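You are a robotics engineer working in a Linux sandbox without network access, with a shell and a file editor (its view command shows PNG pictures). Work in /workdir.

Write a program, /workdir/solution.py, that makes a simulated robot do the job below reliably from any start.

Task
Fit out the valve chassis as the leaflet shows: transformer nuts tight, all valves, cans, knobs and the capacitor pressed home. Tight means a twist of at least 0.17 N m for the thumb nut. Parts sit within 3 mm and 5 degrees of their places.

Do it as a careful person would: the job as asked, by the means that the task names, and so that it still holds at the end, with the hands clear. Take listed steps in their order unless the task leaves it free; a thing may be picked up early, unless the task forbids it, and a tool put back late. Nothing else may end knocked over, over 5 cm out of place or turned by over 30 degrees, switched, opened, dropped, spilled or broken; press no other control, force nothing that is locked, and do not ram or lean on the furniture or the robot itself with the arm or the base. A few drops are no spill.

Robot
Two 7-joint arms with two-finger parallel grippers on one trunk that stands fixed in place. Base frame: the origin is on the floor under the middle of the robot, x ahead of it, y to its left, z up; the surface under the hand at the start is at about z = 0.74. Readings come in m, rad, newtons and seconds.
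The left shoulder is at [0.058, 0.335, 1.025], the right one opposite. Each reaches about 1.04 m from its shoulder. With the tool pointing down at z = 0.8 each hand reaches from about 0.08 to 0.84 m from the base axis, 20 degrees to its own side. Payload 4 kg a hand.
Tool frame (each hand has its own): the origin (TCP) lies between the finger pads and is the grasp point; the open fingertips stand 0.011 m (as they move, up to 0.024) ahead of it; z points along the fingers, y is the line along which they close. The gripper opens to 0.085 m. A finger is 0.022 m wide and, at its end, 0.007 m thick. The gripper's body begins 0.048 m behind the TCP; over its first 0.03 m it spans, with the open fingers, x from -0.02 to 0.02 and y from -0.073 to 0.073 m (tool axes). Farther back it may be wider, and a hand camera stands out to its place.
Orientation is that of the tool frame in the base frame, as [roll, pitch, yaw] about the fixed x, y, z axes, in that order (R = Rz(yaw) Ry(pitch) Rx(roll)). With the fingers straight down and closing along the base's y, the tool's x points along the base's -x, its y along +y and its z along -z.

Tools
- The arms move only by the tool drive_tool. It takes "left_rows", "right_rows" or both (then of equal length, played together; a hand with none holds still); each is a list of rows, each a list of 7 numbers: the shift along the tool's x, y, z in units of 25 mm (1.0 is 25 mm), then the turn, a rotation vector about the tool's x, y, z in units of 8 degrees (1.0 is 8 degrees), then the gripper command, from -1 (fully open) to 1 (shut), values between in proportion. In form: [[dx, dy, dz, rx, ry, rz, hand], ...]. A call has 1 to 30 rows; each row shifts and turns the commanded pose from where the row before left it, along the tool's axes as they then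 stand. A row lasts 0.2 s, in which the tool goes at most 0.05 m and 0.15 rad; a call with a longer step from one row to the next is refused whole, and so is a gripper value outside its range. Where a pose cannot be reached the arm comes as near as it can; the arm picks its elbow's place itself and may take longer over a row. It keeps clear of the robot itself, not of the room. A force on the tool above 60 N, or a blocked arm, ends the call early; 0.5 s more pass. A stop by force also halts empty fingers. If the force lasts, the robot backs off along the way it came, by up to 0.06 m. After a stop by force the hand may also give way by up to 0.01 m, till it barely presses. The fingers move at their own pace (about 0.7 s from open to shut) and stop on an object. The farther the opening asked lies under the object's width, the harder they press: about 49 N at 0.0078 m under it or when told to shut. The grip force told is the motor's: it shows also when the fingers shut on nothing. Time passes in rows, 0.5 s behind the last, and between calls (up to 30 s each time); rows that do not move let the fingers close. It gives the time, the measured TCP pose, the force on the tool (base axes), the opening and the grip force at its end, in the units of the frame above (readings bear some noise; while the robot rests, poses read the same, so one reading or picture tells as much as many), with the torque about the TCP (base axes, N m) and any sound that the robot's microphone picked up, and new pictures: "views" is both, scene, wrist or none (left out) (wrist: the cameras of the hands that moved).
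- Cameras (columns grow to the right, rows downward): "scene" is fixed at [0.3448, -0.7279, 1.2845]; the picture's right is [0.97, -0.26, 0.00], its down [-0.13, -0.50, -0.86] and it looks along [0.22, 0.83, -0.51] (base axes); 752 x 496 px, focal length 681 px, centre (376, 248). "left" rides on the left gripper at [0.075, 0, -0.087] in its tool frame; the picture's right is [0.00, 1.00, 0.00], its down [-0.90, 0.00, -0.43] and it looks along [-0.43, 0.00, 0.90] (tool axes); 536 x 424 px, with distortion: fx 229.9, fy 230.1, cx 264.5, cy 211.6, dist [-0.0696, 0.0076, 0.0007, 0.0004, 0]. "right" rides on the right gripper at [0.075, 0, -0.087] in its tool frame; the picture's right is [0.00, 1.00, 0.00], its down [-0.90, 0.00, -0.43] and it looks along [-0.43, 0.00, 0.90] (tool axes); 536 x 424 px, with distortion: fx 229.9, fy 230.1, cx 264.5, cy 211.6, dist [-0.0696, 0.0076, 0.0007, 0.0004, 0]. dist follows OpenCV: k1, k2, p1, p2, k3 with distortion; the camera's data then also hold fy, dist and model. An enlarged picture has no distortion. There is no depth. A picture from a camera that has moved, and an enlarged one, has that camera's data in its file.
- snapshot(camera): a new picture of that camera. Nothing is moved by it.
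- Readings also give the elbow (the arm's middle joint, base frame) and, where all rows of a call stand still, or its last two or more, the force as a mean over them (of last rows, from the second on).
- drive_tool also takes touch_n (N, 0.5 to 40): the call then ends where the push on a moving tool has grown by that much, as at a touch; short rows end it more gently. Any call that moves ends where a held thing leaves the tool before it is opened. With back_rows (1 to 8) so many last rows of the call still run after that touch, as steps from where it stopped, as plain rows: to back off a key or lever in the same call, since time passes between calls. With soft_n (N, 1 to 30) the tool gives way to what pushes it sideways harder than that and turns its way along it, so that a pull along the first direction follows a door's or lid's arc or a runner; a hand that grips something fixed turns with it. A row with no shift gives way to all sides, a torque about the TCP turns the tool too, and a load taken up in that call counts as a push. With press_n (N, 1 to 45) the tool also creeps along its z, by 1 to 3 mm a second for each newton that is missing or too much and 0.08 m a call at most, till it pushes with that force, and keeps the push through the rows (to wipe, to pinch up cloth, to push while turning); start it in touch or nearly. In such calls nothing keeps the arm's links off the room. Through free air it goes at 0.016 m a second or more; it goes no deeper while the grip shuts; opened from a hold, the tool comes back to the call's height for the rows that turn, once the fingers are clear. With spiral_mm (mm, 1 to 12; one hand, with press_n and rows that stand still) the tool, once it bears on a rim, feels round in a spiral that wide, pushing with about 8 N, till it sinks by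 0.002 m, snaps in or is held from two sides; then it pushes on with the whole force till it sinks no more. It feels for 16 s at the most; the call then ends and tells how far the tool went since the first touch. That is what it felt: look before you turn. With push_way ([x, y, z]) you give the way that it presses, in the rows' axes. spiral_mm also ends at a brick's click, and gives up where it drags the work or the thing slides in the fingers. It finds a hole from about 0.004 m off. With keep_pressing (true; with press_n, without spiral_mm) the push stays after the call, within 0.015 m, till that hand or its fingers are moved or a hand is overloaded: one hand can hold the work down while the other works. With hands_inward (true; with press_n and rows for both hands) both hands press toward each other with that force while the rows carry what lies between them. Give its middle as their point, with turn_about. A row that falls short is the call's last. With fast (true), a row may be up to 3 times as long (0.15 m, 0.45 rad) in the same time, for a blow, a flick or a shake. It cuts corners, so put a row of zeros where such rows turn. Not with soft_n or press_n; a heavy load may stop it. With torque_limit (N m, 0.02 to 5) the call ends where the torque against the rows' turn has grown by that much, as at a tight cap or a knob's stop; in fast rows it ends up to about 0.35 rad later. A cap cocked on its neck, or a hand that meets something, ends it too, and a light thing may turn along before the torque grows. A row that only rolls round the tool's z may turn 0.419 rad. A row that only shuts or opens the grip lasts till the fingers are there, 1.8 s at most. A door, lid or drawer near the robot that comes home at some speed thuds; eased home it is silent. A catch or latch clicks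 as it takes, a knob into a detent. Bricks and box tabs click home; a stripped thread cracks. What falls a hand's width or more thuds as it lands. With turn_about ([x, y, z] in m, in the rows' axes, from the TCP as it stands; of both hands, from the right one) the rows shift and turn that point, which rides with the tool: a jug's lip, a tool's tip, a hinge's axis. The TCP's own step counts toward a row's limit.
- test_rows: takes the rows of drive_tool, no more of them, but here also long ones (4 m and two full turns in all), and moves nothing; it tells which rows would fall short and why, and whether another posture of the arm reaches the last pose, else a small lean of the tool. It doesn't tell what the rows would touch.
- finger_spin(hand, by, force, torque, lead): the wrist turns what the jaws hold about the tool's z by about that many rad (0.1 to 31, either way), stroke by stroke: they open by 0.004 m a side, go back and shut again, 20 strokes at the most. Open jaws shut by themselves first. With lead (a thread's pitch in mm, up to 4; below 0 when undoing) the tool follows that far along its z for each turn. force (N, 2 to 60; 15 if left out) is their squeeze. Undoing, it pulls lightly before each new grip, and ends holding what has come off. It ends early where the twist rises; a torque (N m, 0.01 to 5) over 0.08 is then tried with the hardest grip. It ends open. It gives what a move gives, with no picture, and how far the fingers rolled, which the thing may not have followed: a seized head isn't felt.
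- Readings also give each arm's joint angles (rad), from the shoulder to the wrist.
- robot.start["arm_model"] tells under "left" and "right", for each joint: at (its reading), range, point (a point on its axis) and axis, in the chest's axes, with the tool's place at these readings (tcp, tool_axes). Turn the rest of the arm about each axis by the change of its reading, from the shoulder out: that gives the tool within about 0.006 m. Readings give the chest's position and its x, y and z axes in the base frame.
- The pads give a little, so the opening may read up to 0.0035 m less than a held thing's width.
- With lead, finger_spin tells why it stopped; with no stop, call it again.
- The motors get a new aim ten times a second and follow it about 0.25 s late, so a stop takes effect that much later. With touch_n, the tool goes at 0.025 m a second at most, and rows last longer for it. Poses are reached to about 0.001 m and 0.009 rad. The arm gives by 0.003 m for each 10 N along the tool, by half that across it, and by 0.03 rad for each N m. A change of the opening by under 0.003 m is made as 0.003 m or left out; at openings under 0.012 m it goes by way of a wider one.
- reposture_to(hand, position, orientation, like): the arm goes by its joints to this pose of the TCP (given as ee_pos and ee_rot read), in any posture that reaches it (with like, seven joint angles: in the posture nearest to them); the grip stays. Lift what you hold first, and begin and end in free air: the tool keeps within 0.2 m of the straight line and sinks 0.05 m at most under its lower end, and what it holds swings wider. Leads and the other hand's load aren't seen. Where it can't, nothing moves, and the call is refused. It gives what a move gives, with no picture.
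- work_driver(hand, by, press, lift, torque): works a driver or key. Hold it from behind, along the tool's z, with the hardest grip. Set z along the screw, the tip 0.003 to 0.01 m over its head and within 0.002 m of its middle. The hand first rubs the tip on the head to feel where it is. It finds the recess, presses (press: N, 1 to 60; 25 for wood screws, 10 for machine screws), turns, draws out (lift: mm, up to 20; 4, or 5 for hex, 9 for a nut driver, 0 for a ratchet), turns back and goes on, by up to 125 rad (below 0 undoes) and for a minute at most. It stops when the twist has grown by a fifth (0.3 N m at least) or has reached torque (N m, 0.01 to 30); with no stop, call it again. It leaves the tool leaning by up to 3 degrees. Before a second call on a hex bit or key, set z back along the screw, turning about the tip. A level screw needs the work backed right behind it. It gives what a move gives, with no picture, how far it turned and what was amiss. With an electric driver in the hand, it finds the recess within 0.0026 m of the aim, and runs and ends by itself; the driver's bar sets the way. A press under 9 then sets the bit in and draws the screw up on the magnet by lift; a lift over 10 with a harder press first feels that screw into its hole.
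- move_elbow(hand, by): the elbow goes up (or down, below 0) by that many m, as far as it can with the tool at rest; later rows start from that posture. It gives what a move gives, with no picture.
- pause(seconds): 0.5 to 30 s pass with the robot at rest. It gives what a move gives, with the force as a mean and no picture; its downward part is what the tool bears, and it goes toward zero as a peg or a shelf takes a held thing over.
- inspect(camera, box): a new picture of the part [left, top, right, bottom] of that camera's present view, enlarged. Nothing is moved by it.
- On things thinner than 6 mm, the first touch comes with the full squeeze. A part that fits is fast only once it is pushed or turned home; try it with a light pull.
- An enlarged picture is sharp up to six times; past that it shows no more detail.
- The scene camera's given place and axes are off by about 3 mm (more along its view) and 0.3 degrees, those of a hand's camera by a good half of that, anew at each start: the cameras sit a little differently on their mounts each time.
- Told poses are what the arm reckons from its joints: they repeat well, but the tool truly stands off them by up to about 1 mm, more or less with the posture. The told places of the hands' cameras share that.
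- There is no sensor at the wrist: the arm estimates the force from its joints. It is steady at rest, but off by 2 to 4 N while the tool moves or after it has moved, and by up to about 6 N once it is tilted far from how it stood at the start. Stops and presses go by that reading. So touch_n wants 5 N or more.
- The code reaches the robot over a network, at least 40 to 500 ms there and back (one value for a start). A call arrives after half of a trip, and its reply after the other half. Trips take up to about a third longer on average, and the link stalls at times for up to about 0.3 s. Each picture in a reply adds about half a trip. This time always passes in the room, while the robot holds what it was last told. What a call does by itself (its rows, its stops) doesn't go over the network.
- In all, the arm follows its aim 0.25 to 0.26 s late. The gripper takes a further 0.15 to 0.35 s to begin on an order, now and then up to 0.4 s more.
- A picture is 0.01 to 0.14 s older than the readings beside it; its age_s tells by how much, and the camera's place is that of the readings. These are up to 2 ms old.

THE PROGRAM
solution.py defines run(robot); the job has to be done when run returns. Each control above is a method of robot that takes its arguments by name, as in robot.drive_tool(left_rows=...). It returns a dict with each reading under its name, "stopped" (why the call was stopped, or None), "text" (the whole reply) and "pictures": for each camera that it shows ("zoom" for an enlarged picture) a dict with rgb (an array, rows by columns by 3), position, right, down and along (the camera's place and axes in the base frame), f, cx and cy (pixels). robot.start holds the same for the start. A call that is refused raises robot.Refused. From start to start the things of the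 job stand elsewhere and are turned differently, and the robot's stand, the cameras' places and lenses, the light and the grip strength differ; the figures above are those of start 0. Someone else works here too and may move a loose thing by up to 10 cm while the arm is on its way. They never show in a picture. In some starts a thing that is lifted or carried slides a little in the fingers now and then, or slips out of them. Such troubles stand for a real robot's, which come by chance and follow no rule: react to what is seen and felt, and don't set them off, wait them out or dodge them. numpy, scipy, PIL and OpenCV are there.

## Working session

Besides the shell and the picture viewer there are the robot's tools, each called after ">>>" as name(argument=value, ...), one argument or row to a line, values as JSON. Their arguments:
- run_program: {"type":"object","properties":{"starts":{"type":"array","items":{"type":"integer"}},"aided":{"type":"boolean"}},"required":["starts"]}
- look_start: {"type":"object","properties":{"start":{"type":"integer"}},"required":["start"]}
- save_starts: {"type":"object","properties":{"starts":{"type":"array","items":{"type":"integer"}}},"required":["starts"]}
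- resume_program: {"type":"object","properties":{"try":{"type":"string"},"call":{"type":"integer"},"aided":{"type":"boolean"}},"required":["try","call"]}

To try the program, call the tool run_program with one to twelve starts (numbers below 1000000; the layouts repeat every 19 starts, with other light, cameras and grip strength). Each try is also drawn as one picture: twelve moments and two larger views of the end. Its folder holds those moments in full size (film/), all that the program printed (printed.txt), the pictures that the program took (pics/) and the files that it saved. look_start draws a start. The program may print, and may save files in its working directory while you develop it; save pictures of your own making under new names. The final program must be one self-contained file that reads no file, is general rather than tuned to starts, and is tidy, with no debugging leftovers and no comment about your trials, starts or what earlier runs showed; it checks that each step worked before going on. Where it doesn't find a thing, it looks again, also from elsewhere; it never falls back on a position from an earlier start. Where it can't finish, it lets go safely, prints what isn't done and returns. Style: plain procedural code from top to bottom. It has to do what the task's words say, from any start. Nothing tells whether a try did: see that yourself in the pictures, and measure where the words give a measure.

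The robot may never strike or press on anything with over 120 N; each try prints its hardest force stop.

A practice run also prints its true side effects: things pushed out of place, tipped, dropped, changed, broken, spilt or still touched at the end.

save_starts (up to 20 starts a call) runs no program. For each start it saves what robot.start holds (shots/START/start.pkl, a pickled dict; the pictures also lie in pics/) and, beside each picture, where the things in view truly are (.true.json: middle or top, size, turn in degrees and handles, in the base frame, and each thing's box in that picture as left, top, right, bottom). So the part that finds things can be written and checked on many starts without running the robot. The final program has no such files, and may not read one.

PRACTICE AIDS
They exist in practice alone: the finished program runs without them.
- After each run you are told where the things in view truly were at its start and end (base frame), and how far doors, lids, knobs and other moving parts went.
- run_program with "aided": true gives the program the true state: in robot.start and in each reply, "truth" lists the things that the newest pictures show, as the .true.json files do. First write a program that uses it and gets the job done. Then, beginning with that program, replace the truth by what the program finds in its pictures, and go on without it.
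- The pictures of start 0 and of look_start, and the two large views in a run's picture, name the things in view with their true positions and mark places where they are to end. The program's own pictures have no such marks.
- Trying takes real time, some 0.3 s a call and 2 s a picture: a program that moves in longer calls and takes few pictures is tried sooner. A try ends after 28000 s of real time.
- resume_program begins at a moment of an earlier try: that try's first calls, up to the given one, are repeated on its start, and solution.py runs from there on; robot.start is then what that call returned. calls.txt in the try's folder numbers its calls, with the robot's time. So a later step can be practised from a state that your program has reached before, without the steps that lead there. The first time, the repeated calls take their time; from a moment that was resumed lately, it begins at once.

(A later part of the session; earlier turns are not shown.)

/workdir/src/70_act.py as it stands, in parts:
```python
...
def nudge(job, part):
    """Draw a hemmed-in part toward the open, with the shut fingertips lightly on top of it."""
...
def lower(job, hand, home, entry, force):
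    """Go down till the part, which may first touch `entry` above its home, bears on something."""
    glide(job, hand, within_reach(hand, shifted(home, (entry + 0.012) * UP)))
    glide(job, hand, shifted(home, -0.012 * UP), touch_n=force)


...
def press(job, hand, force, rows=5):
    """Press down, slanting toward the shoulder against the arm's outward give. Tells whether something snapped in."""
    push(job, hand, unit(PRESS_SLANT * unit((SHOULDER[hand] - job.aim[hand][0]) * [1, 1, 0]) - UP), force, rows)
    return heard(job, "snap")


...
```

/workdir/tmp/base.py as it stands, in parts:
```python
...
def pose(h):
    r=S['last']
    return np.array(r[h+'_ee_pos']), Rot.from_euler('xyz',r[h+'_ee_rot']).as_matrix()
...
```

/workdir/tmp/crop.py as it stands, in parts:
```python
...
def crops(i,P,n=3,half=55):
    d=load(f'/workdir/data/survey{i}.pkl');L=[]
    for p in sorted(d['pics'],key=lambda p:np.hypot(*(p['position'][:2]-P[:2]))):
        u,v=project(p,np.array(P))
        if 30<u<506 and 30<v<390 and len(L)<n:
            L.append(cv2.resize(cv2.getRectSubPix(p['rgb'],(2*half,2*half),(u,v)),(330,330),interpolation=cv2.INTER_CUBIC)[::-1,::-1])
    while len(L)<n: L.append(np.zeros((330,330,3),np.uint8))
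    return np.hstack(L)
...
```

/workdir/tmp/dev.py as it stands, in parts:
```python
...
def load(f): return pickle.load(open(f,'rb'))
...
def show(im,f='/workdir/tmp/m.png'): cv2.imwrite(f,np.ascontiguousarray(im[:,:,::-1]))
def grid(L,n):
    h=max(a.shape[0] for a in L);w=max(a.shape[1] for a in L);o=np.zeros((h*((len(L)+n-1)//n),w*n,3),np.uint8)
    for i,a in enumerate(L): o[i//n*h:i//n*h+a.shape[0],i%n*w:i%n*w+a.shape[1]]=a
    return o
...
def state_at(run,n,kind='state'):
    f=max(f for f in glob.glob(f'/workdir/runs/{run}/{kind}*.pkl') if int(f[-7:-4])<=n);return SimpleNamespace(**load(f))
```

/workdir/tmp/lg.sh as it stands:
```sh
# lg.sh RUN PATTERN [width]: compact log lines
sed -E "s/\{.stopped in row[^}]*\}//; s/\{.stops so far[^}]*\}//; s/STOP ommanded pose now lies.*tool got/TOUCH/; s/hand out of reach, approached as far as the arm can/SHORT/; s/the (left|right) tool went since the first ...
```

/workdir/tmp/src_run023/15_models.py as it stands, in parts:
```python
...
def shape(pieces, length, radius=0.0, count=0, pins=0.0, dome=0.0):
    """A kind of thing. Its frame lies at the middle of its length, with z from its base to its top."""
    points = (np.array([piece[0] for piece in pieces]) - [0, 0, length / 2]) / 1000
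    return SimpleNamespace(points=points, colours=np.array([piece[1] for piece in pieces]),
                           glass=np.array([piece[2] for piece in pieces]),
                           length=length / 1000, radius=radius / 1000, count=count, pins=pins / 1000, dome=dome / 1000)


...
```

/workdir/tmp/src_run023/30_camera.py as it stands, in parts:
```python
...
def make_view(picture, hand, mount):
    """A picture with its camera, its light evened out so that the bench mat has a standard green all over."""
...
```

>>> run_program(
  starts=[104,107,108,117,118,119,120,121],
)

```text
start 104: the program ran to its end; ended at 2105 s after 691 calls; force stops 0; side effects: none; picture: runs/024_start104/film.png
truly, at the start (base frame, m): valve chassis middle [0.558, 0.105, 0.785], turned -99.0 degrees; mains transformer middle [0.759, 0.478, 0.758], turned -23.0 degrees; small valve middle [0.719, -0.045, 0.749], turned 99.0 degrees; small valve middle [0.77, -0.335, 0.749], turned 61.0 degrees; small valve middle [0.499, -0.239, 0.749], turned -87.0 degrees; tall valve middle [0.838, -0.3, 0.751], turned 7.0 degrees; tall valve middle [0.733, 0.067, 0.751], turned -18.0 degrees; tall valve middle [0.753, -0.142, 0.751], turned -79.0 degrees; large valve middle [0.494, -0.295, 0.755], turned 88.0 degrees; copper coil can middle [0.728, 0.231, 0.753], turned 75.0 degrees; copper coil can middle [0.491, 0.442, 0.753], turned 16.0 degrees; smoothing capacitor middle [0.668, 0.369, 0.755], turned -65.0 degrees; screening can middle [0.689, -0.105, 0.753], turned 64.0 degrees; screening can middle [0.786, -0.198, 0.753], turned 167.0 degrees; screening can middle [0.785, -0.275, 0.753], turned -10.0 degrees; control knob middle [0.585, 0.558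, 0.749], turned 104.0 degrees
truly, at the end (base frame, m): valve chassis middle [0.558, 0.105, 0.785], turned -99.0 degrees; mains transformer middle [0.601, 0.207, 0.804], turned 81.0 degrees; small valve middle [0.538, -0.013, 0.813], turned -92.0 degrees; small valve middle [0.55, 0.066, 0.813], turned -78.0 degrees; small valve middle [0.562, 0.145, 0.813], turned -92.0 degrees; tall valve middle [0.591, -0.021, 0.824], turned -109.0 degrees; tall valve middle [0.598, 0.029, 0.824], turned -122.0 degrees; tall valve middle [0.606, 0.078, 0.824], turned -121.0 degrees; large valve middle [0.615, 0.135, 0.832], turned -137.0 degrees; copper coil can middle [0.556, 0.106, 0.816], turned 142.0 degrees; copper coil can middle [0.544, 0.027, 0.816], turned 156.0 degrees; smoothing capacitor middle [0.521, 0.22, 0.82], turned 136.0 degrees; screening can middle [0.538, -0.013, 0.816], turned -129.0 degrees; screening can middle [0.562, 0.145, 0.816], turned -113.0 degrees; screening can middle [0.55, 0.066, 0.816], turned -112.0 degrees; control knob middle [0.499, 0.094, 0.799], turned 91.0 degrees
Setback: the nut slipped out of the fingers.
Setback: the nut did not run down its stud.
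Setback: the nut slipped out of the fingers.
Setback: the nut slipped out of the fingers.
Setback: there is no room for the fingers round the nut.
Setback: the nut had to be drawn into the open.
Setback: the nut does not go over its stud.
Setback: the nut had to be tipped over.

start 107: the program ran to its end; ended at 1207 s after 428 calls; force stops 0; side effects: none; picture: runs/024_start107/film.png
truly, at the start (base frame, m): valve chassis middle [0.572, 0.131, 0.785], turned -177.0 degrees; mains transformer middle [0.788, 0.356, 0.758], turned 110.0 degrees; small valve middle [0.736, -0.289, 0.749], turned 76.0 degrees; small valve middle [0.554, -0.338, 0.749], turned 111.0 degrees; small valve middle [0.639, -0.394, 0.749], turned 68.0 degrees; tall valve middle [0.748, -0.158, 0.751], turned 88.0 degrees; tall valve middle [0.524, -0.056, 0.751], turned -135.0 degrees; tall valve middle [0.757, -0.231, 0.751], turned -101.0 degrees; large valve middle [0.735, -0.071, 0.755], turned 133.0 degrees; copper coil can middle [0.852, 0.515, 0.753], turned 22.0 degrees; copper coil can middle [0.883, 0.42, 0.753], turned 122.0 degrees; smoothing capacitor middle [0.469, 0.473, 0.755], turned -167.0 degrees; screening can middle [0.492, -0.156, 0.753], turned 68.0 degrees; screening can middle [0.797, -0.412, 0.753], turned 60.0 degrees; screening can middle [0.84, -0.277, 0.753], turned -81.0 degrees; control knob middle [0.696, 0.461, 0.749], turned 106.0 degrees
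truly, at the end (base frame, m): valve chassis middle [0.572, 0.131, 0.785], turned -177.0 degrees; mains transformer middle [0.682, 0.111, 0.804], turned 3.0 degrees; small valve middle [0.612, 0.135, 0.813], turned -125.0 degrees; small valve middle [0.532, 0.131, 0.813], turned -95.0 degrees; small valve middle [0.452, 0.127, 0.813], turned -98.0 degrees; tall valve middle [0.455, 0.073, 0.824], turned -80.0 degrees; tall valve middle [0.555, 0.078, 0.824], turned -95.0 degrees; tall valve middle [0.505, 0.076, 0.824], turned -95.0 degrees; large valve middle [0.613, 0.081, 0.832], turned -106.0 degrees; copper coil can middle [0.572, 0.133, 0.816], turned 89.0 degrees; copper coil can middle [0.492, 0.129, 0.816], turned 56.0 degrees; smoothing capacitor middle [0.676, 0.19, 0.821], turned 121.0 degrees; screening can middle [0.612, 0.135, 0.816], turned -147.0 degrees; screening can middle [0.532, 0.131, 0.816], turned -159.0 degrees; screening can middle [0.452, 0.127, 0.816], turned -129.0 degrees; control knob middle [0.549, 0.187, 0.799], turned 59.0 degrees
Setback: an arm did not get where it should.

start 108: the program ran to its end; ended at 1260 s after 459 calls; force stops 0; side effects: none; picture: runs/024_start108/film.png
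truly, at the start (base frame, m): valve chassis middle [0.59, 0.0, 0.785], turned -90.0 degrees; mains transformer middle [0.702, 0.471, 0.758], turned 108.0 degrees; small valve middle [0.746, -0.099, 0.749], turned -145.0 degrees; small valve middle [0.791, -0.381, 0.749], turned 85.0 degrees; small valve middle [0.478, -0.273, 0.749], turned 108.0 degrees; tall valve middle [0.718, 0.091, 0.751], turned 120.0 degrees; tall valve middle [0.685, -0.44, 0.751], turned -149.0 degrees; tall valve middle [0.479, -0.187, 0.751], turned -125.0 degrees; large valve middle [0.391, -0.234, 0.755], turned 167.0 degrees; copper coil can middle [0.684, 0.254, 0.753], turned 39.0 degrees; copper coil can middle [0.499, 0.415, 0.753], turned 89.0 degrees; smoothing capacitor middle [0.372, 0.369, 0.755], turned 60.0 degrees; screening can middle [0.724, -0.201, 0.753], turned -35.0 degrees; screening can middle [0.717, -0.386, 0.753], turned -8.0 degrees; screening can middle [0.869, -0.382, 0.753], turned 9.0 degrees; control knob middle [0.405, 0.255, 0.749], turned 97.0 degrees
truly, at the end (base frame, m): valve chassis middle [0.589, 0.0, 0.785], turned -90.0 degrees; mains transformer middle [0.615, 0.107, 0.804], turned 90.0 degrees; small valve middle [0.587, -0.12, 0.813], turned 128.0 degrees; small valve middle [0.587, 0.04, 0.813], turned -97.0 degrees; tall valve middle [0.641, -0.07, 0.824], turned 146.0 degrees; tall valve middle [0.641, -0.119, 0.824], turned -113.0 degrees; tall valve middle [0.641, -0.02, 0.824], turned 159.0 degrees; large valve middle [0.64, 0.039, 0.832], turned -98.0 degrees; copper coil can middle [0.587, 0.0, 0.816], turned -149.0 degrees; copper coil can middle [0.588, -0.08, 0.816], turned 152.0 degrees; smoothing capacitor middle [0.534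, 0.107, 0.82], turned 163.0 degrees; screening can middle [0.588, -0.04, 0.816], turned -121.0 degrees; screening can middle [0.587, 0.04, 0.816], turned -119.0 degrees; screening can middle [0.588, -0.12, 0.816], turned 105.0 degrees; control knob middle [0.533, -0.02, 0.799], turned 58.0 degrees; control knob middle [0.533, -0.1, 0.799], turned 12.0 degrees
Setback: the jaws did not close on a capacitor.

start 117: the program ran to its end; ended at 1295 s after 558 calls; force stops 1, the hardest at 60 N; side effects: none; picture: runs/024_start117/film.png
truly, at the start (base frame, m): valve chassis middle [0.647, -0.003, 0.785], turned -106.0 degrees; mains transformer middle [0.694, 0.471, 0.758], turned 85.0 degrees; small valve middle [0.789, -0.361, 0.749], turned 99.0 degrees; small valve middle [0.482, 0.009, 0.749], turned -173.0 degrees; small valve middle [0.72, -0.434, 0.749], turned 142.0 degrees; tall valve middle [0.506, -0.183, 0.751], turned -16.0 degrees; tall valve middle [0.75, -0.474, 0.751], turned -149.0 degrees; tall valve middle [0.75, -0.326, 0.751], turned -118.0 degrees; large valve middle [0.814, -0.461, 0.755], turned -124.0 degrees; copper coil can middle [0.715, 0.395, 0.753], turned 64.0 degrees; copper coil can middle [0.392, 0.246, 0.753], turned 61.0 degrees; smoothing capacitor middle [0.609, 0.183, 0.756], turned -66.0 degrees; screening can middle [0.447, -0.332, 0.753], turned -64.0 degrees; screening can middle [0.75, -0.225, 0.753], turned 78.0 degrees; screening can middle [0.527, -0.504, 0.753], turned -41.0 degrees; control knob middle [0.478, 0.264, 0.749], turned 0.0 degrees
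truly, at the end (base frame, m): valve chassis middle [0.647, -0.003, 0.785], turned -105.0 degrees; mains transformer middle [0.701, 0.095, 0.804], turned 75.0 degrees; small valve middle [0.789, -0.361, 0.749], turned 99.0 degrees; small valve middle [0.482, 0.009, 0.749], turned -173.0 degrees; small valve middle [0.72, -0.434, 0.749], turned 142.0 degrees; tall valve middle [0.506, -0.183, 0.751], turned -16.0 degrees; tall valve middle [0.75, -0.474, 0.751], turned -149.0 degrees; tall valve middle [0.75, -0.326, 0.751], turned -118.0 degrees; large valve middle [0.814, -0.461, 0.755], turned -124.0 degrees; copper coil can middle [0.715, 0.395, 0.753], turned 64.0 degrees; copper coil can middle [0.392, 0.246, 0.753], turned 61.0 degrees; smoothing capacitor middle [0.609, 0.183, 0.756], turned -66.0 degrees; screening can middle [0.447, -0.332, 0.753], turned -64.0 degrees; screening can middle [0.75, -0.225, 0.753], turned 78.0 degrees; screening can middle [0.527, -0.504, 0.753], turned -41.0 degrees; control knob middle [0.6, 0.0, 0.799], turned 109.0 degrees
Setback: the nut had to be tipped over.
Setback: the nut is no longer where it was.
Setback: the knob had to be tipped over.
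Setback: the knob had to be tipped over.
Setback: the knob does not snap in.
Setback: the knob does not snap in.
Setback: the knob is no longer where it was.
Setback: the knob had to be drawn into the open.
Setback: the fingers can't get at the knob.
Setback: the fingers can't get at the knob.
Setback: the knob is no longer where it was.
Setback: the fingers can't get at the knob.
Setback: the knob does not snap in.
Setback: something is in the way of the fingers.
Not done: knob.
Not done: knob.

start 118: the program ran to its end; ended at 337 s after 140 calls; force stops 0; side effects: none; picture: runs/024_start118/film.png
truly, at the start (base frame, m): valve chassis middle [0.432, 0.127, 0.785], turned -144.0 degrees; mains transformer middle [0.748, 0.517, 0.758], turned -109.0 degrees; small valve middle [0.727, 0.031, 0.749], turned 84.0 degrees; small valve middle [0.506, -0.24, 0.749], turned 171.0 degrees; small valve middle [0.756, -0.163, 0.749], turned 78.0 degrees; tall valve middle [0.68, -0.164, 0.751], turned -163.0 degrees; tall valve middle [0.699, -0.292, 0.751], turned 64.0 degrees; tall valve middle [0.765, -0.248, 0.751], turned 64.0 degrees; large valve middle [0.457, -0.141, 0.755], turned -2.0 degrees; copper coil can middle [0.733, 0.267, 0.753], turned 149.0 degrees; copper coil can middle [0.724, 0.358, 0.753], turned -118.0 degrees; smoothing capacitor middle [0.72, 0.149, 0.755], turned 12.0 degrees; screening can middle [0.669, -0.405, 0.753], turned 119.0 degrees; screening can middle [0.65, -0.007, 0.753], turned -135.0 degrees; screening can middle [0.753, -0.037, 0.753], turned 78.0 degrees; control knob middle [0.636, 0.538, 0.749], turned -100.0 degrees
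truly, at the end (base frame, m): valve chassis middle [0.432, 0.127, 0.785], turned -144.0 degrees; mains transformer middle [0.748, 0.517, 0.758], turned -109.0 degrees; small valve middle [0.506, -0.24, 0.749], turned 171.0 degrees; small valve middle [0.756, -0.163, 0.749], turned 78.0 degrees; tall valve middle [0.68, -0.164, 0.751], turned -163.0 degrees; tall valve middle [0.699, -0.292, 0.751], turned 64.0 degrees; tall valve middle [0.765, -0.248, 0.751], turned 64.0 degrees; large valve middle [0.457, -0.141, 0.755], turned -2.0 degrees; copper coil can middle [0.733, 0.267, 0.753], turned 149.0 degrees; copper coil can middle [0.724, 0.358, 0.753], turned -118.0 degrees; smoothing capacitor middle [0.72, 0.149, 0.755], turned 12.0 degrees; screening can middle [0.669, -0.405, 0.753], turned 119.0 degrees; screening can middle [0.65, -0.007, 0.753], turned -135.0 degrees; screening can middle [0.753, -0.037, 0.753], turned 78.0 degrees; control knob middle [0.318, 0.114, 0.799], turned -93.0 degrees; control knob middle [0.382, 0.161, 0.799], turned 99.0 degrees
Setback: the knob had to be tipped over.
Setback: the knob had to be tipped over.

start 119: the program ran to its end; ended at 418 s after 199 calls; force stops 0; side effects: none; picture: runs/024_start119/film.png
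truly, at the start (base frame, m): valve chassis middle [0.499, 0.186, 0.785], turned 80.0 degrees; mains transformer middle [0.722, 0.63, 0.758], turned -38.0 degrees; small valve middle [0.57, -0.307, 0.749], turned 157.0 degrees; small valve middle [0.67, 0.072, 0.749], turned 130.0 degrees; small valve middle [0.652, 0.012, 0.749], turned 66.0 degrees; tall valve middle [0.492, -0.013, 0.751], turned -88.0 degrees; tall valve middle [0.726, 0.161, 0.751], turned 36.0 degrees; tall valve middle [0.831, -0.216, 0.751], turned 46.0 degrees; large valve middle [0.83, -0.292, 0.755], turned -40.0 degrees; copper coil can middle [0.645, 0.129, 0.753], turned 31.0 degrees; copper coil can middle [0.68, 0.461, 0.753], turned -177.0 degrees; smoothing capacitor middle [0.665, 0.539, 0.755], turned -23.0 degrees; screening can middle [0.353, -0.038, 0.753], turned -18.0 degrees; screening can middle [0.655, -0.369, 0.753], turned 81.0 degrees; screening can middle [0.767, -0.038, 0.753], turned 63.0 degrees; control knob middle [0.651, 0.222, 0.749], turned -141.0 degrees
truly, at the end (base frame, m): valve chassis middle [0.499, 0.186, 0.785], turned 79.0 degrees; mains transformer middle [0.722, 0.63, 0.758], turned -38.0 degrees; small valve middle [0.57, -0.307, 0.749], turned 157.0 degrees; small valve middle [0.494, 0.146, 0.813], turned 131.0 degrees; small valve middle [0.652, 0.012, 0.749], turned 66.0 degrees; tall valve middle [0.451, 0.215, 0.824], turned -123.0 degrees; tall valve middle [0.726, 0.161, 0.751], turned 36.0 degrees; tall valve middle [0.831, -0.216, 0.751], turned 46.0 degrees; large valve middle [0.44, 0.158, 0.832], turned -162.0 degrees; copper coil can middle [0.501, 0.186, 0.816], turned 163.0 degrees; copper coil can middle [0.68, 0.461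, 0.753], turned -177.0 degrees; smoothing capacitor middle [0.532, 0.07, 0.82], turned 124.0 degrees; screening can middle [0.353, -0.038, 0.753], turned -18.0 degrees; screening can middle [0.494, 0.146, 0.816], turned -116.0 degrees; screening can middle [0.767, -0.038, 0.753], turned 63.0 degrees; control knob middle [0.559, 0.195, 0.799], turned -142.0 degrees

start 120: the program ran to its end; ended at 1777 s after 810 calls; force stops 0; side effects: none; picture: runs/024_start120/film.png
truly, at the start (base frame, m): valve chassis middle [0.519, 0.024, 0.785], turned -3.0 degrees; mains transformer middle [0.846, 0.338, 0.758], turned 90.0 degrees; small valve middle [0.659, -0.169, 0.749], turned 101.0 degrees; small valve middle [0.477, -0.116, 0.749], turned -175.0 degrees; small valve middle [0.495, -0.217, 0.749], turned -42.0 degrees; tall valve middle [0.593, -0.461, 0.751], turned 32.0 degrees; tall valve middle [0.699, -0.427, 0.751], turned -139.0 degrees; tall valve middle [0.495, -0.27, 0.751], turned 145.0 degrees; large valve middle [0.769, -0.176, 0.755], turned 27.0 degrees; copper coil can middle [0.514, 0.315, 0.753], turned 88.0 degrees; copper coil can middle [0.485, 0.185, 0.753], turned 57.0 degrees; smoothing capacitor middle [0.371, 0.236, 0.755], turned -135.0 degrees; screening can middle [0.831, -0.334, 0.753], turned -48.0 degrees; screening can middle [0.717, -0.306, 0.753], turned 161.0 degrees; screening can middle [0.738, -0.08, 0.753], turned 157.0 degrees; control knob middle [0.769, 0.009, 0.749], turned -29.0 degrees
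truly, at the end (base frame, m): valve chassis middle [0.519, 0.023, 0.785], turned -4.0 degrees; mains transformer middle [0.414, 0.056, 0.805], turned 177.0 degrees; small valve middle [0.659, -0.169, 0.749], turned 101.0 degrees; small valve middle [0.37, -0.211, 0.749], turned -174.0 degrees; small valve middle [0.495, -0.217, 0.749], turned -42.0 degrees; tall valve middle [0.593, -0.461, 0.751], turned 32.0 degrees; tall valve middle [0.699, -0.427, 0.751], turned -139.0 degrees; tall valve middle [0.495, -0.27, 0.751], turned 145.0 degrees; large valve middle [0.769, -0.176, 0.755], turned 27.0 degrees; copper coil can middle [0.505, 0.316, 0.753], turned 177.0 degrees; copper coil can middle [0.485, 0.185, 0.753], turned 57.0 degrees; smoothing capacitor middle [0.371, 0.236, 0.755], turned -135.0 degrees; screening can middle [0.831, -0.334, 0.753], turned -48.0 degrees; screening can middle [0.717, -0.306, 0.753], turned 161.0 degrees; screening can middle [0.738, -0.08, 0.753], turned 157.0 degrees; control knob middle [0.769, 0.009, 0.749], turned -29.0 degrees
Setback: the transformer slipped out of the fingers.
Setback: the nut slipped out of the fingers.
Setback: the nut did not run down its stud.
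Setback: there is no room for the fingers round the nut.
Setback: no grasp brings the nut to its place.
Setback: there is no room for the fingers round the nut.
Setback: the nut had to be tipped over.
Setback: the rows must be a list of 1 to 30 entries.
Setback: no grasp brings the nut to its place.
Setback: the nut did not run down its stud.
Setback: the nut is no longer where it was.
Setback: the nut slipped out of the fingers.
Setback: the nut had to be tipped over.
Setback: the jaws did not close on a nut.
Setback: the jaws did not close on a nut.
Setback: the jaws did not close on a nut.
Setback: the nut had to be drawn into the open.
Setback: the jaws did not close on a nut.
Setback: the jaws did not close on a nut.
Not done: nut.
Not done: knob.
Not done: knob.

start 121: the program ran to its end; ended at 1963 s after 801 calls; force stops 1, the hardest at 60 N; side effects: vc can block was pushed out of place; bay green spare0 was pushed out of place; picture: runs/024_start121/film.png
truly, at the start (base frame, m): valve chassis middle [0.514, 0.19, 0.785], turned -3.0 degrees; mains transformer middle [0.745, 0.612, 0.758], turned -2.0 degrees; small valve middle [0.555, 0.061, 0.749], turned 50.0 degrees; small valve middle [0.486, -0.133, 0.749], turned 118.0 degrees; small valve middle [0.699, -0.213, 0.749], turned -18.0 degrees; tall valve middle [0.739, -0.041, 0.751], turned 79.0 degrees; tall valve middle [0.551, -0.32, 0.751], turned -23.0 degrees; tall valve middle [0.501, -0.066, 0.751], turned 60.0 degrees; large valve middle [0.853, -0.223, 0.755], turned -138.0 degrees; copper coil can middle [0.483, 0.349, 0.753], turned -15.0 degrees; copper coil can middle [0.707, 0.238, 0.753], turned -106.0 degrees; smoothing capacitor middle [0.673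, 0.524, 0.755], turned -35.0 degrees; screening can middle [0.616, 0.039, 0.753], turned 71.0 degrees; screening can middle [0.825, -0.126, 0.753], turned 41.0 degrees; screening can middle [0.618, -0.346, 0.753], turned -49.0 degrees; control knob middle [0.737, 0.35, 0.749], turned -79.0 degrees
truly, at the end (base frame, m): valve chassis middle [0.514, 0.19, 0.785], turned -3.0 degrees; mains transformer middle [0.408, 0.22, 0.805], turned 177.0 degrees; small valve middle [0.555, 0.061, 0.749], turned 50.0 degrees; small valve middle [0.486, -0.133, 0.749], turned 118.0 degrees; small valve middle [0.699, -0.213, 0.749], turned -18.0 degrees; tall valve middle [0.739, -0.041, 0.751], turned 79.0 degrees; tall valve middle [0.551, -0.32, 0.751], turned -23.0 degrees; tall valve middle [0.501, -0.066, 0.751], turned 60.0 degrees; large valve middle [0.853, -0.223, 0.755], turned -138.0 degrees; copper coil can middle [0.437, 0.291, 0.753], turned 74.0 degrees; copper coil can middle [0.707, 0.238, 0.753], turned -106.0 degrees; smoothing capacitor middle [0.943, 0.554, 0.755], turned -2.0 degrees; screening can middle [0.616, 0.039, 0.753], turned 71.0 degrees; screening can middle [0.825, -0.126, 0.753], turned 41.0 degrees; screening can middle [0.618, -0.346, 0.753], turned -49.0 degrees; control knob middle [0.737, 0.35, 0.749], turned -79.0 degrees
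Setback: the transformer slipped out of the fingers.
Setback: the nut slipped out of the fingers.
Setback: no grasp brings the nut to its place.
Setback: the nut did not run down its stud.
Setback: the nut had to be drawn into the open.
Setback: the nut had to be tipped over.
Setback: the nut did not run down its stud.
Setback: the nut does not go over its stud.
Setback: the nut had to be tipped over.
Setback: the nut slipped out of the fingers.
Setback: no loose nut is to be seen.
Setback: no loose nut is to be seen.
Setback: the nut had to be drawn into the open.
Setback: the fingers can't get at the nut.
Setback: the nut had to be drawn into the open.
Setback: the nut had to be drawn into the open.
Setback: the fingers can't get at the nut.
Setback: the jaws did not close on a nut.
Setback: the nut had to be drawn into the open.
Setback: the nut had to be drawn into the open.
Setback: there is no room for the fingers round the nut.
Not done: nut.
Not done: knob.
Not done: knob.
```

```bash
cd /workdir
cat > tmp/story.sh <<'E'
# story.sh RUN: picks, touches, troubles and what the surveys say about one kind
bash /workdir/tmp/lg.sh $1 "TROUBLE|INJECT|CAPSIZ|picked|^ $2 |after $2|spiral|stud>lower.*touch|finge|home |nudge.*(touch|soft)|close_on>set|put_aside .*touch|press.*(push|touch)|left the tool" 400 | sed -E 's/ F\[[^]]*\]//; s/ fit -1.00 recv None//; s/set_nut_on>(drop_over_stud>|tighten )?//; s/ chassis.*//; s/\{by: 20.*\.8\}//; s/\{the (left|right) tool.*//; s/STOP.*held from two.*/SANK/; s/; the commanded pose.*//; s/STOP e held thing left the tool/LOST/; s/\{touch_n: [0-9]+\}//;s/([0-9]\.[0-9])[0-9]{5,}/\1/' | cut -c1-150
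E
bash tmp/story.sh 024_start104 nut | sed -n '1,/capacitor/p' | head -120
```

```text
 nut [.6731 .4777 .7465] ax[0. 0. 1.] fit .87
 nut [.3869 .2189 .7465] ax[0. 0. 1.] fit .86
40 94.1 close_on>set_grip 1 L [.7584 .477 .7697] w.0522 g51.5 
 picked left cost 1.6 way 1.6 aside False hold transformer [-0. -0. .012] ax[-.26 0. -.97]
 home [.6032 .2086 .8147]
46 105.0 seat_transformer>drop_over_stud>lower 14  L [.6032 .208 .8156] w.0522 g51.3 TOUCH 
 after nut [.6711 .4781 .7465] ax[0. 0. 1.] fit .87
53 114.4 close_on>set_grip 1 L [.6707 .4779 .7652] w.0245 g51.2 
 picked left cost .6 way .0 aside False hold nut [0. 0. .0191] ax[0. 0. -1.]
55 118.6 travel 8 L [.5813 .2325 .8732] w.0 g41.8 LOST
!!! TROUBLE the nut slipped out of the fingers
 nut [.4778 .292 .7465] ax[0. 0. 1.] fit .91
 nut [.3865 .2193 .7465] ax[0. 0. 1.] fit .88
 after nut [.4774 .2923 .7465] ax[0. 0. 1.] fit .91
87 176.1 close_on>set_grip 1 L [.4778 .292 .7649] w.0231 g52.2 
 picked left cost 1.7 way .0 aside False hold nut [0. 0. .0191] ax[0. 0. -1.]
 home [.5739 .213 .8449]
93 184.9 lower 8  L [.5744 .213 .8447] w.0231 g51.5 TOUCH 
97 250.4 finge 0  L [.5745 .2133 .8542] w.0203 g.1 {fingers rolled: 16.057, strokes: 6}
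98 321.4 finge 0  L [.574 .2135 .8544] w.0213 g.1 {fingers rolled: 15.708, strokes: 6}
99 393.2 finge 0  L [.5753 .2134 .8544] w.0206 g.0 {fingers rolled: 15.708, strokes: 6}
100 463.9 finge 0  L [.5754 .2136 .855] w.0199 g.0 {fingers rolled: 15.708, strokes: 6}
101 535.2 finge 0  L [.5755 .2137 .8559] w.0199 g.0 {fingers rolled: 15.708, strokes: 6}
102 597.4 finge 0  L [.5759 .2135 .8561] w.0189 g.1 {fingers rolled: 12.566, strokes: 5}
!!! TROUBLE the nut did not run down its stud
 nut [.5755 .2133 .8348] ax[.99 -.1 0.] fit .82
 nut [.3867 .2188 .7465] ax[0. 0. 1.] fit .86
 after nut [.5818 .2135 .8348] ax[.97 -.26 0.] fit .82
137 653.3 close_on>set_grip 1 L [.5874 .2099 .8516] w.0227 g51.9 
 picked left cost 14.6 way .6 aside True hold nut [0. -0. .0153] ax[.97 -0. -.26]
!!! TROUBLE the nut slipped out of the fingers
 nut [.3866 .2192 .7465] ax[0. 0. 1.] fit .86
 nut [.576 .2145 .8348] ax[.99 -.1 0.] fit .78
 after nut [.5809 .2129 .8348] ax[.93 -.37 0.] fit .78
171 716.3 close_on>set_grip 1 L [.5907 .2078 .8499] w.0227 g51.2 
 picked left cost 15.7 way 1.3 aside True hold nut [-.0068 0. .0171] ax[.97 -0. -.26]
172 718.0 lift 6  L [.591 .2094 .8753] w.0 g40.4 LOST
!!! TROUBLE the nut slipped out of the fingers
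 nut [.5712 .2702 .7528] ax[.45 .89 0.] fit .64
 nut [.3868 .2195 .7465] ax[0. 0. 1.] fit .87
 after nut [.3858 .2198 .7465] ax[0. 0. 1.] fit .87
204 777.0 close_on>set_grip 1 L [.3859 .2203 .7694] w.0248 g51.9 
 picked left cost 3.0 way 1.0 aside False hold nut [0. 0. .0225] ax[0. 0. -1.]
 home [.5741 .2134 .8494]
210 784.4 lower 8  L [.5735 .2134 .8584] w.0248 g52.2 TOUCH 
211 791.0 push 3 {press_n: 10, spiral_mm: 3} L [.5723 .2133 .855] w.0245 g51.3 SANK
215 858.1 finge 0  L [.5744 .2128 .8513] w.036 g.0 {fingers rolled: 16.057, strokes: 6}
216 930.6 finge 0  L [.5749 .2126 .8484] w.0353 g.0 {fingers rolled: 15.708, strokes: 6}
218 979.6 finge 0  L [.5741 .2131 .8499] w.0353 g.0 STOP the twist at the wrist rose to the torque asked for {fingers rolled: 6.283, strokes: 5}
 after nut [.5721 .2714 .7528] ax[.68 .73 0.] fit .64
!!! TROUBLE there is no room for the fingers round the nut
 nut [.5712 .2709 .7465] ax[0. 0. 1.] fit .52
250 1047.5 choose_nudge 14  L [.5715 .2703 .7874] w.0 g38.6 TOUCH 
251 1050.1 choose_nudge 10 {soft_n: 12} L [.6023 .2867 .7875] w.0 g41.8 
!!! TROUBLE the nut had to be drawn into the open
 nut [.6019 .2882 .7465] ax[0. 0. 1.] fit .58
 after nut [.6028 .2896 .7465] ax[0. 0. 1.] fit .58
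284 1111.3 close_on>set_grip 1 L [.6033 .2899 .765] w.0248 g51.0 
 picked left cost .6 way .0 aside False hold nut [0. 0. .0191] ax[0. 0. -1.]
 home [.6253 .2055 .845]
290 1120.0 lower 7  L [.6249 .2052 .8559] w.0248 g51.5 TOUCH 
291 1137.2 push 3 {press_n: 10, spiral_mm: 3} L [.6245 .2013 .856] w.0248 g51.4 {went: [-.0005, -.0041, .0]}
294 1140.6 lower 8  L [.6257 .2058 .8561] w.0248 g52.1 TOUCH 
295 1157.7 push 3 {press_n: 10, spiral_mm: 3} L [.6222 .2049 .8558] w.0248 g51.5 {went: [-.0033, -.0008, .0]}
298 1161.2 lower 7  L [.6254 .2051 .8558] w.0248 g51.7 TOUCH 
299 1178.4 push 3 {press_n: 10, spiral_mm: 3} L [.6249 .2016 .856] w.0248 g51.5 {went: [-.0006, -.0036, .0]}
!!! TROUBLE the nut does not go over its stud
303 1185.0 free_hands>put_aside 9  L [.669 .4798 .765] w.0248 g52.1 TOUCH 
 nut [.6721 .4792 .7528] ax[-.85 .52 0.] fit .69
 after nut [.6713 .4793 .7528] ax[-.86 .51 0.] fit .69
337 1246.8 close_on>set_grip 1 L [.6673 .4808 .7675] w.0231 g51.7 
 picked left cost 14.0 way .6 aside True hold nut [0. 0. .0153] ax[-.97 -0. -.26]
340 1255.0 put_aside 9  L [.49 .528 .7655] w.0231 g52.3 TOUCH 
!!! TROUBLE the nut had to be tipped over
 nut [.4878 .5355 .7465] ax[0. 0. 1.] fit .88
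 after nut [.4867 .5364 .7465] ax[0. 0. 1.] fit .88
374 1307.7 close_on>set_grip 1 L [.4866 .5362 .7649] w.0241 g51.8 
 picked left cost 1.0 way .0 aside False hold nut [0. 0. .0191] ax[0. 0. -1.]
 home [.6253 .2057 .8449]
380 1315.8 lower 7  L [.6251 .2054 .8505] w.0231 g51.9 TOUCH 
384 1381.9 finge 0  L [.6256 .2053 .8505] w.0353 g.1 {fingers rolled: 15.882, strokes: 6}
385 1454.0 finge 0  L [.626 .2048 .8469] w.0347 g.0 {fingers rolled: 15.708, strokes: 6}
387 1495.0 finge 0  L [.625 .2046 .8499] w.0353 g.1 STOP the twist at the wrist rose to the torque asked for {fingers rolled: 5.812, strokes: 4}
396 1515.5 close_on>set_grip 1 L [.6706 .3626 .7655] w.0308 g51.9 
 picked left cost 3.5 way .0 aside False hold capacitor [.0085 -0. .0097] ax[1. -0. -0.] fit -1.00 recv capacitor [-.0022 0. .0315] ax[.14 0. -.99] fi
```

```bash
cd /workdir && cat tmp/pics.py; grep -n PIC runs/024_start104/log.txt | grep -v survey | head -16 | cut -d: -f2 | tr '\n' ';'
```

```text
import sys
exec(open('/workdir/tmp/dev.py').read())
# pics.py cols scale run:n ...
L=[]
for a in sys.argv[3:]:
    r,n=a.split(':');p=load(glob.glob(f'/workdir/runs/*{r}/pic{int(n):03d}.pkl')[-1]);im=cv2.resize(p['rgb'],None,fx=float(sys.argv[2]),fy=float(sys.argv[2]),interpolation=cv2.INTER_AREA)
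    cv2.putText(im,a,(3,14),0,.5,(255,255,0),1);L.append(im)
show(grid(L,int(sys.argv[1])))
37 pick>look_closely>look PIC left;43 approach>look PIC left;50 pick>look_closely>look PIC left;84 pick>look_closely>look PIC left;90 approach>look PIC left;134 pick>look_closely>look PIC left;168 pick>look_closely>look PIC left;201 pick>look_closely>look PIC left;207 approach>look PIC left;221 pick>look_closely>look PIC left;281 pick>look_closely>look PIC left;287 approach>look PIC left;334 pick>look_closely>look PIC left;371 pick>look_closely>look PIC left;377 approach>look PIC left;391 pick>look_at_end>look_closely>look PIC left;
```

```bash
cd /workdir && python3 - <<'E'
exec(open('/workdir/tmp/dev.py').read())
L=[]
for n in (84,90,134,168,207,221,281,287,334,377):
    p=load(f'runs/024_start104/pic{n:03d}.pkl');im=p['rgb'];h,w=im.shape[:2]
    if 'approach' in p['fn']:
        job=state_at('024_start104',n);v=make_view(p,'left',job.mount['left'])
        print(n,im.shape,p['f'],p['cx'],p['cy'])
        c=im[int(h*.55):,int(w*.3):int(w*.7)]
    else: c=im[int(h*.3):int(h*.7),int(w*.3):int(w*.7)]
    c=cv2.resize(c,(320,280),interpolation=cv2.INTER_AREA);cv2.putText(c,str(n),(3,14),0,.5,(255,255,0),1);L.append(c)
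show(grid(L,5))
E
```

```text
90 (421, 536, 3) 232.9 261.4 222.0
207 (421, 536, 3) 232.9 263.9 223.2
287 (421, 536, 3) 232.9 263.9 223.2
377 (421, 536, 3) 233.1 264.0 222.0
```

View /workdir/tmp/m.png

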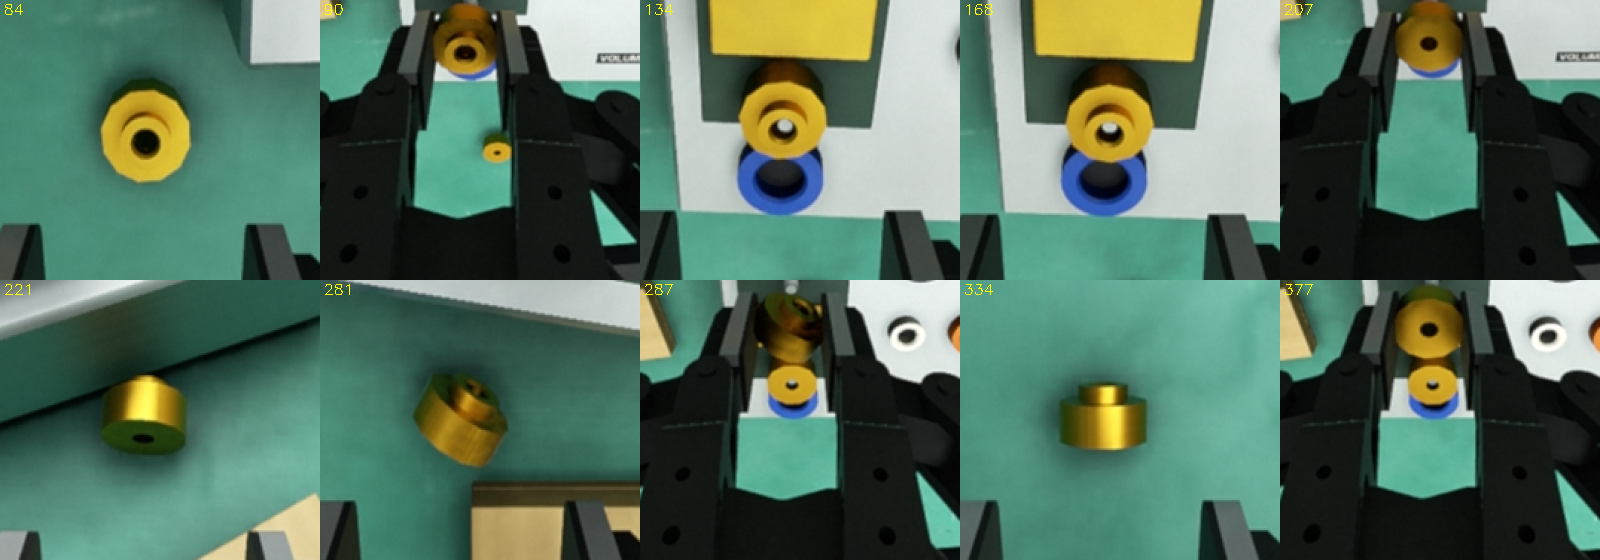

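```bash
cd /workdir; bash tmp/story.sh 024_start117 knob | sed -n '/CAPSIZING knob/,$p' | grep -v 'lower 1' | cut -c1-130 | head -75
```

```text
--- CAPSIZING knob [.8358 .316 .7485] ax[0. -0. -1.] fit .90
 after knob [.8352 .3154 .7485] ax[0. -0. -1.] fit .90
139 470.1 close_on>set_grip 1 L [.8273 .3246 .7671] w.026 g62.6 
 picked left cost 23.8 way 1.8 aside True hold knob [-.0039 -0. .0213] ax[-.71 0. .71]
142 479.5 put_aside 9  L [.7007 .4614 .7643] w.0257 g62.6 TOUCH 
!!! TROUBLE the knob had to be tipped over
 knob [.7005 .4793 .7528] ax[0. 1. -0.] fit .77
 knob [.4775 .2636 .7485] ax[0. 0. 1.] fit .88
 after knob [.7008 .4793 .7528] ax[0. 1. -0.] fit .77
 after knob [.7008 .4795 .7528] ax[.04 1. -0.] fit .77
178 542.1 close_on>set_grip 1 L [.7005 .4836 .7677] w.0251 g62.6 
 picked left cost 14.9 way .6 aside True hold knob [-0. 0. .0153] ax[-.97 -0. -.26]
181 550.2 put_aside 9  L [.7004 .4689 .7646] w.0251 g62.5 TOUCH 
!!! TROUBLE the knob had to be tipped over
 knob [.7002 .4719 .7485] ax[0. 0. 1.] fit .57
 knob [.4777 .2634 .7485] ax[0. 0. 1.] fit .90
 after knob [.6995 .4721 .7485] ax[0. 0. 1.] fit .57
215 615.9 close_on>set_grip 1 L [.7001 .4723 .7652] w.026 g62.2 
 picked left cost .0 way .0 aside False hold knob [0. 0. .0171] ax[0. 0. -1.]
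 home [.5874 -.0079 .8157]
222 626.9 press>push 5 {press_n: 41.118} L [.5869 -.0074 .826] w.026 g62.7 
226 632.4 press>push 5 {press_n: 41.25} L [.5893 -.0088 .8246] w.026 g62.8 
230 638.0 press>push 5 {press_n: 41.118} L [.5856 -.0069 .8239] w.0257 g61.9 
234 643.9 press>push 5 {press_n: 41.514} L [.5867 -.01 .8228] w.0257 g63.3 
238 649.4 press>push 5 {press_n: 41.25} L [.587 -.0058 .8232] w.0257 g62.8 
242 655.1 press>push 5 {press_n: 41.3} L [.5855 -.0084 .8231] w.0257 g62.9 
246 661.1 press>push 5 {press_n: 41.712} L [.5883 -.0066 .8223] w.0257 g62.9 
250 666.9 press>push 5 {press_n: 41.646} L [.5924 -.0112 .8114] w.0257 g62.7 
251 669.7 press>push 10 {press_n: 41.646} L [.592 -.011 .8103] w.0257 g63.3 
253 672.6 press_harder>withdraw 3 L [.5881 -.0086 .8364] w.0347 g.0 LOST
256 676.5 press_harder>lower 6  L [.591 -.0093 .8359] w.0 g50.9 TOUCH 
257 680.3 press_harder>press>push 15 {press_n: 45} L [.588 -.0105 .8344] w.0 g52.4 
!!! TROUBLE the knob does not snap in
 knob [.4775 .2637 .7485] ax[0. 0. 1.] fit .89
 after knob [.4782 .2646 .7485] ax[0. 0. 1.] fit .89
290 747.9 close_on>set_grip 1 R [.4736 .2648 .7668] w.0251 g62.7 
 picked right cost .8 way .6 aside False hold knob [-.0014 -0. .0194] ax[.26 0. -.97]
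 home [.5833 -.0065 .8173]
297 758.4 press>push 5 {press_n: 42.042} R [.5798 -.0092 .8292] w.0251 g63.1 
301 763.7 press>push 5 {press_n: 41.448} R [.5816 -.0124 .8273] w.0251 g62.6 
302 766.4 press>push 10 {press_n: 41.448} R [.5813 -.0128 .8271] w.0251 g62.6 
307 773.5 press_harder>lower 6  R [.5936 -.0057 .8306] w.0 g47.0 TOUCH 
308 777.2 press_harder>press>push 15 {press_n: 45} R [.5882 -.0117 .8267] w.0 g46.8 
!!! TROUBLE the knob does not snap in
 knob [.5675 -.0131 .7935] ax[0. 0. 1.] fit .89
 knob [.7103 .1092 .8348] ax[.21 .98 0.] fit .44
!!! TROUBLE the knob is no longer where it was
 knob [.5675 -.0134 .7935] ax[0. 0. 1.] fit .86
 knob [.8411 -.2305 .7528] ax[1. .08 0.] fit .39
367 902.2 choose_nudge 14  R [.8377 -.2376 .7845] w.0 g50.8 
!!! TROUBLE the knob had to be drawn into the open
 knob [.5583 -.0171 .7485] ax[0. 0. 1.] fit .83
!!! TROUBLE the fingers cant get at the knob
 knob [.5559 -.0136 .7485] ax[0. 0. 1.] fit .51
!!! TROUBLE the fingers cant get at the knob
 knob [.5676 -.0134 .7935] ax[0. 0. 1.] fit .86
 knob [.5658 .246 .7635] ax[0. -0. -1.] fit .29
!!! TROUBLE the knob is no longer where it was
 knob [.5581 -.0172 .7485] ax[0. 0. 1.] fit .82
!!! TROUBLE the fingers cant get at the knob
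 knob [.5475 .0011 .7485] ax[0. 0. 1.] fit .12
 knob [.5681 -.0141 .7935] ax[0. 0. 1.] fit .79
 after knob [.5675 -.0139 .7935] ax[0. 0. 1.] fit .79
510 1202.4 close_on>set_grip 1 R [.5675 -.0139 .8102] w.0257 g62.4 
 picked right cost 1.5 way .0 aside False hold knob [0. 0. .0171] ax[0. 0. -1.]
 home [.5874 -.0063 .8157]
517 1212.5 press>push 5 {press_n: 41.3} R [.5876 -.0055 .819] w.0251 g62.5 
518 1215.3 press>push 10 {press_n: 41.3} R [.5867 -.0063 .8101] w.0251 g62.8 
523 1222.7 press_harder>lower 6  R [.5878 -.0054 .8351] w.0 g50.6 TOUCH 
524 1226.5 press_harder>press>push 15 {press_n: 45} R [.5845 -.0036 .8333] w.0 g53.0 
!!! TROUBLE the knob does not snap in
 knob [.6064 -.0011 .7935] ax[0. 0. 1.] fit .43
 knob [.2783 -.4454 .7485] ax[0. 0. 1.] fit .24
 after knob [.6074 .002 .7935] ax[0. 0. 1.] fit .43
!!! TROUBLE something is in the way of the fingers
```

```bash
cd /workdir && cat > tmp/crops.py <<'E'
import sys
exec(open('/workdir/tmp/dev.py').read())
# crops.py RUN cols n... : middle of close looks, held part of approach pictures
L=[]
for n in map(int,sys.argv[3:]):
    p=load(f'/workdir/runs/{sys.argv[1]}/pic{n:03d}.pkl');im=p['rgb'];h,w=im.shape[:2]
    c=im[int(h*.42):int(h*.42)+180,w//2-100:w//2+100] if 'approach' in p['fn'] else im[h//2-90:h//2+90,w//2-100:w//2+100]
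    c=cv2.resize(c,(260,234),interpolation=cv2.INTER_AREA);cv2.putText(c,str(n),(3,14),0,.5,(255,255,0),1);L.append(c)
show(grid(L,int(sys.argv[2])))
E
n=$(grep PIC runs/024_start117/log.txt | grep -v survey | awk '$1>130{print $1}' | tr '\n' ' '); echo $n; python3 tmp/crops.py 024_start117 6 $n
```

```text
136 173 175 212 218 287 293 338 451 507 513 554
```

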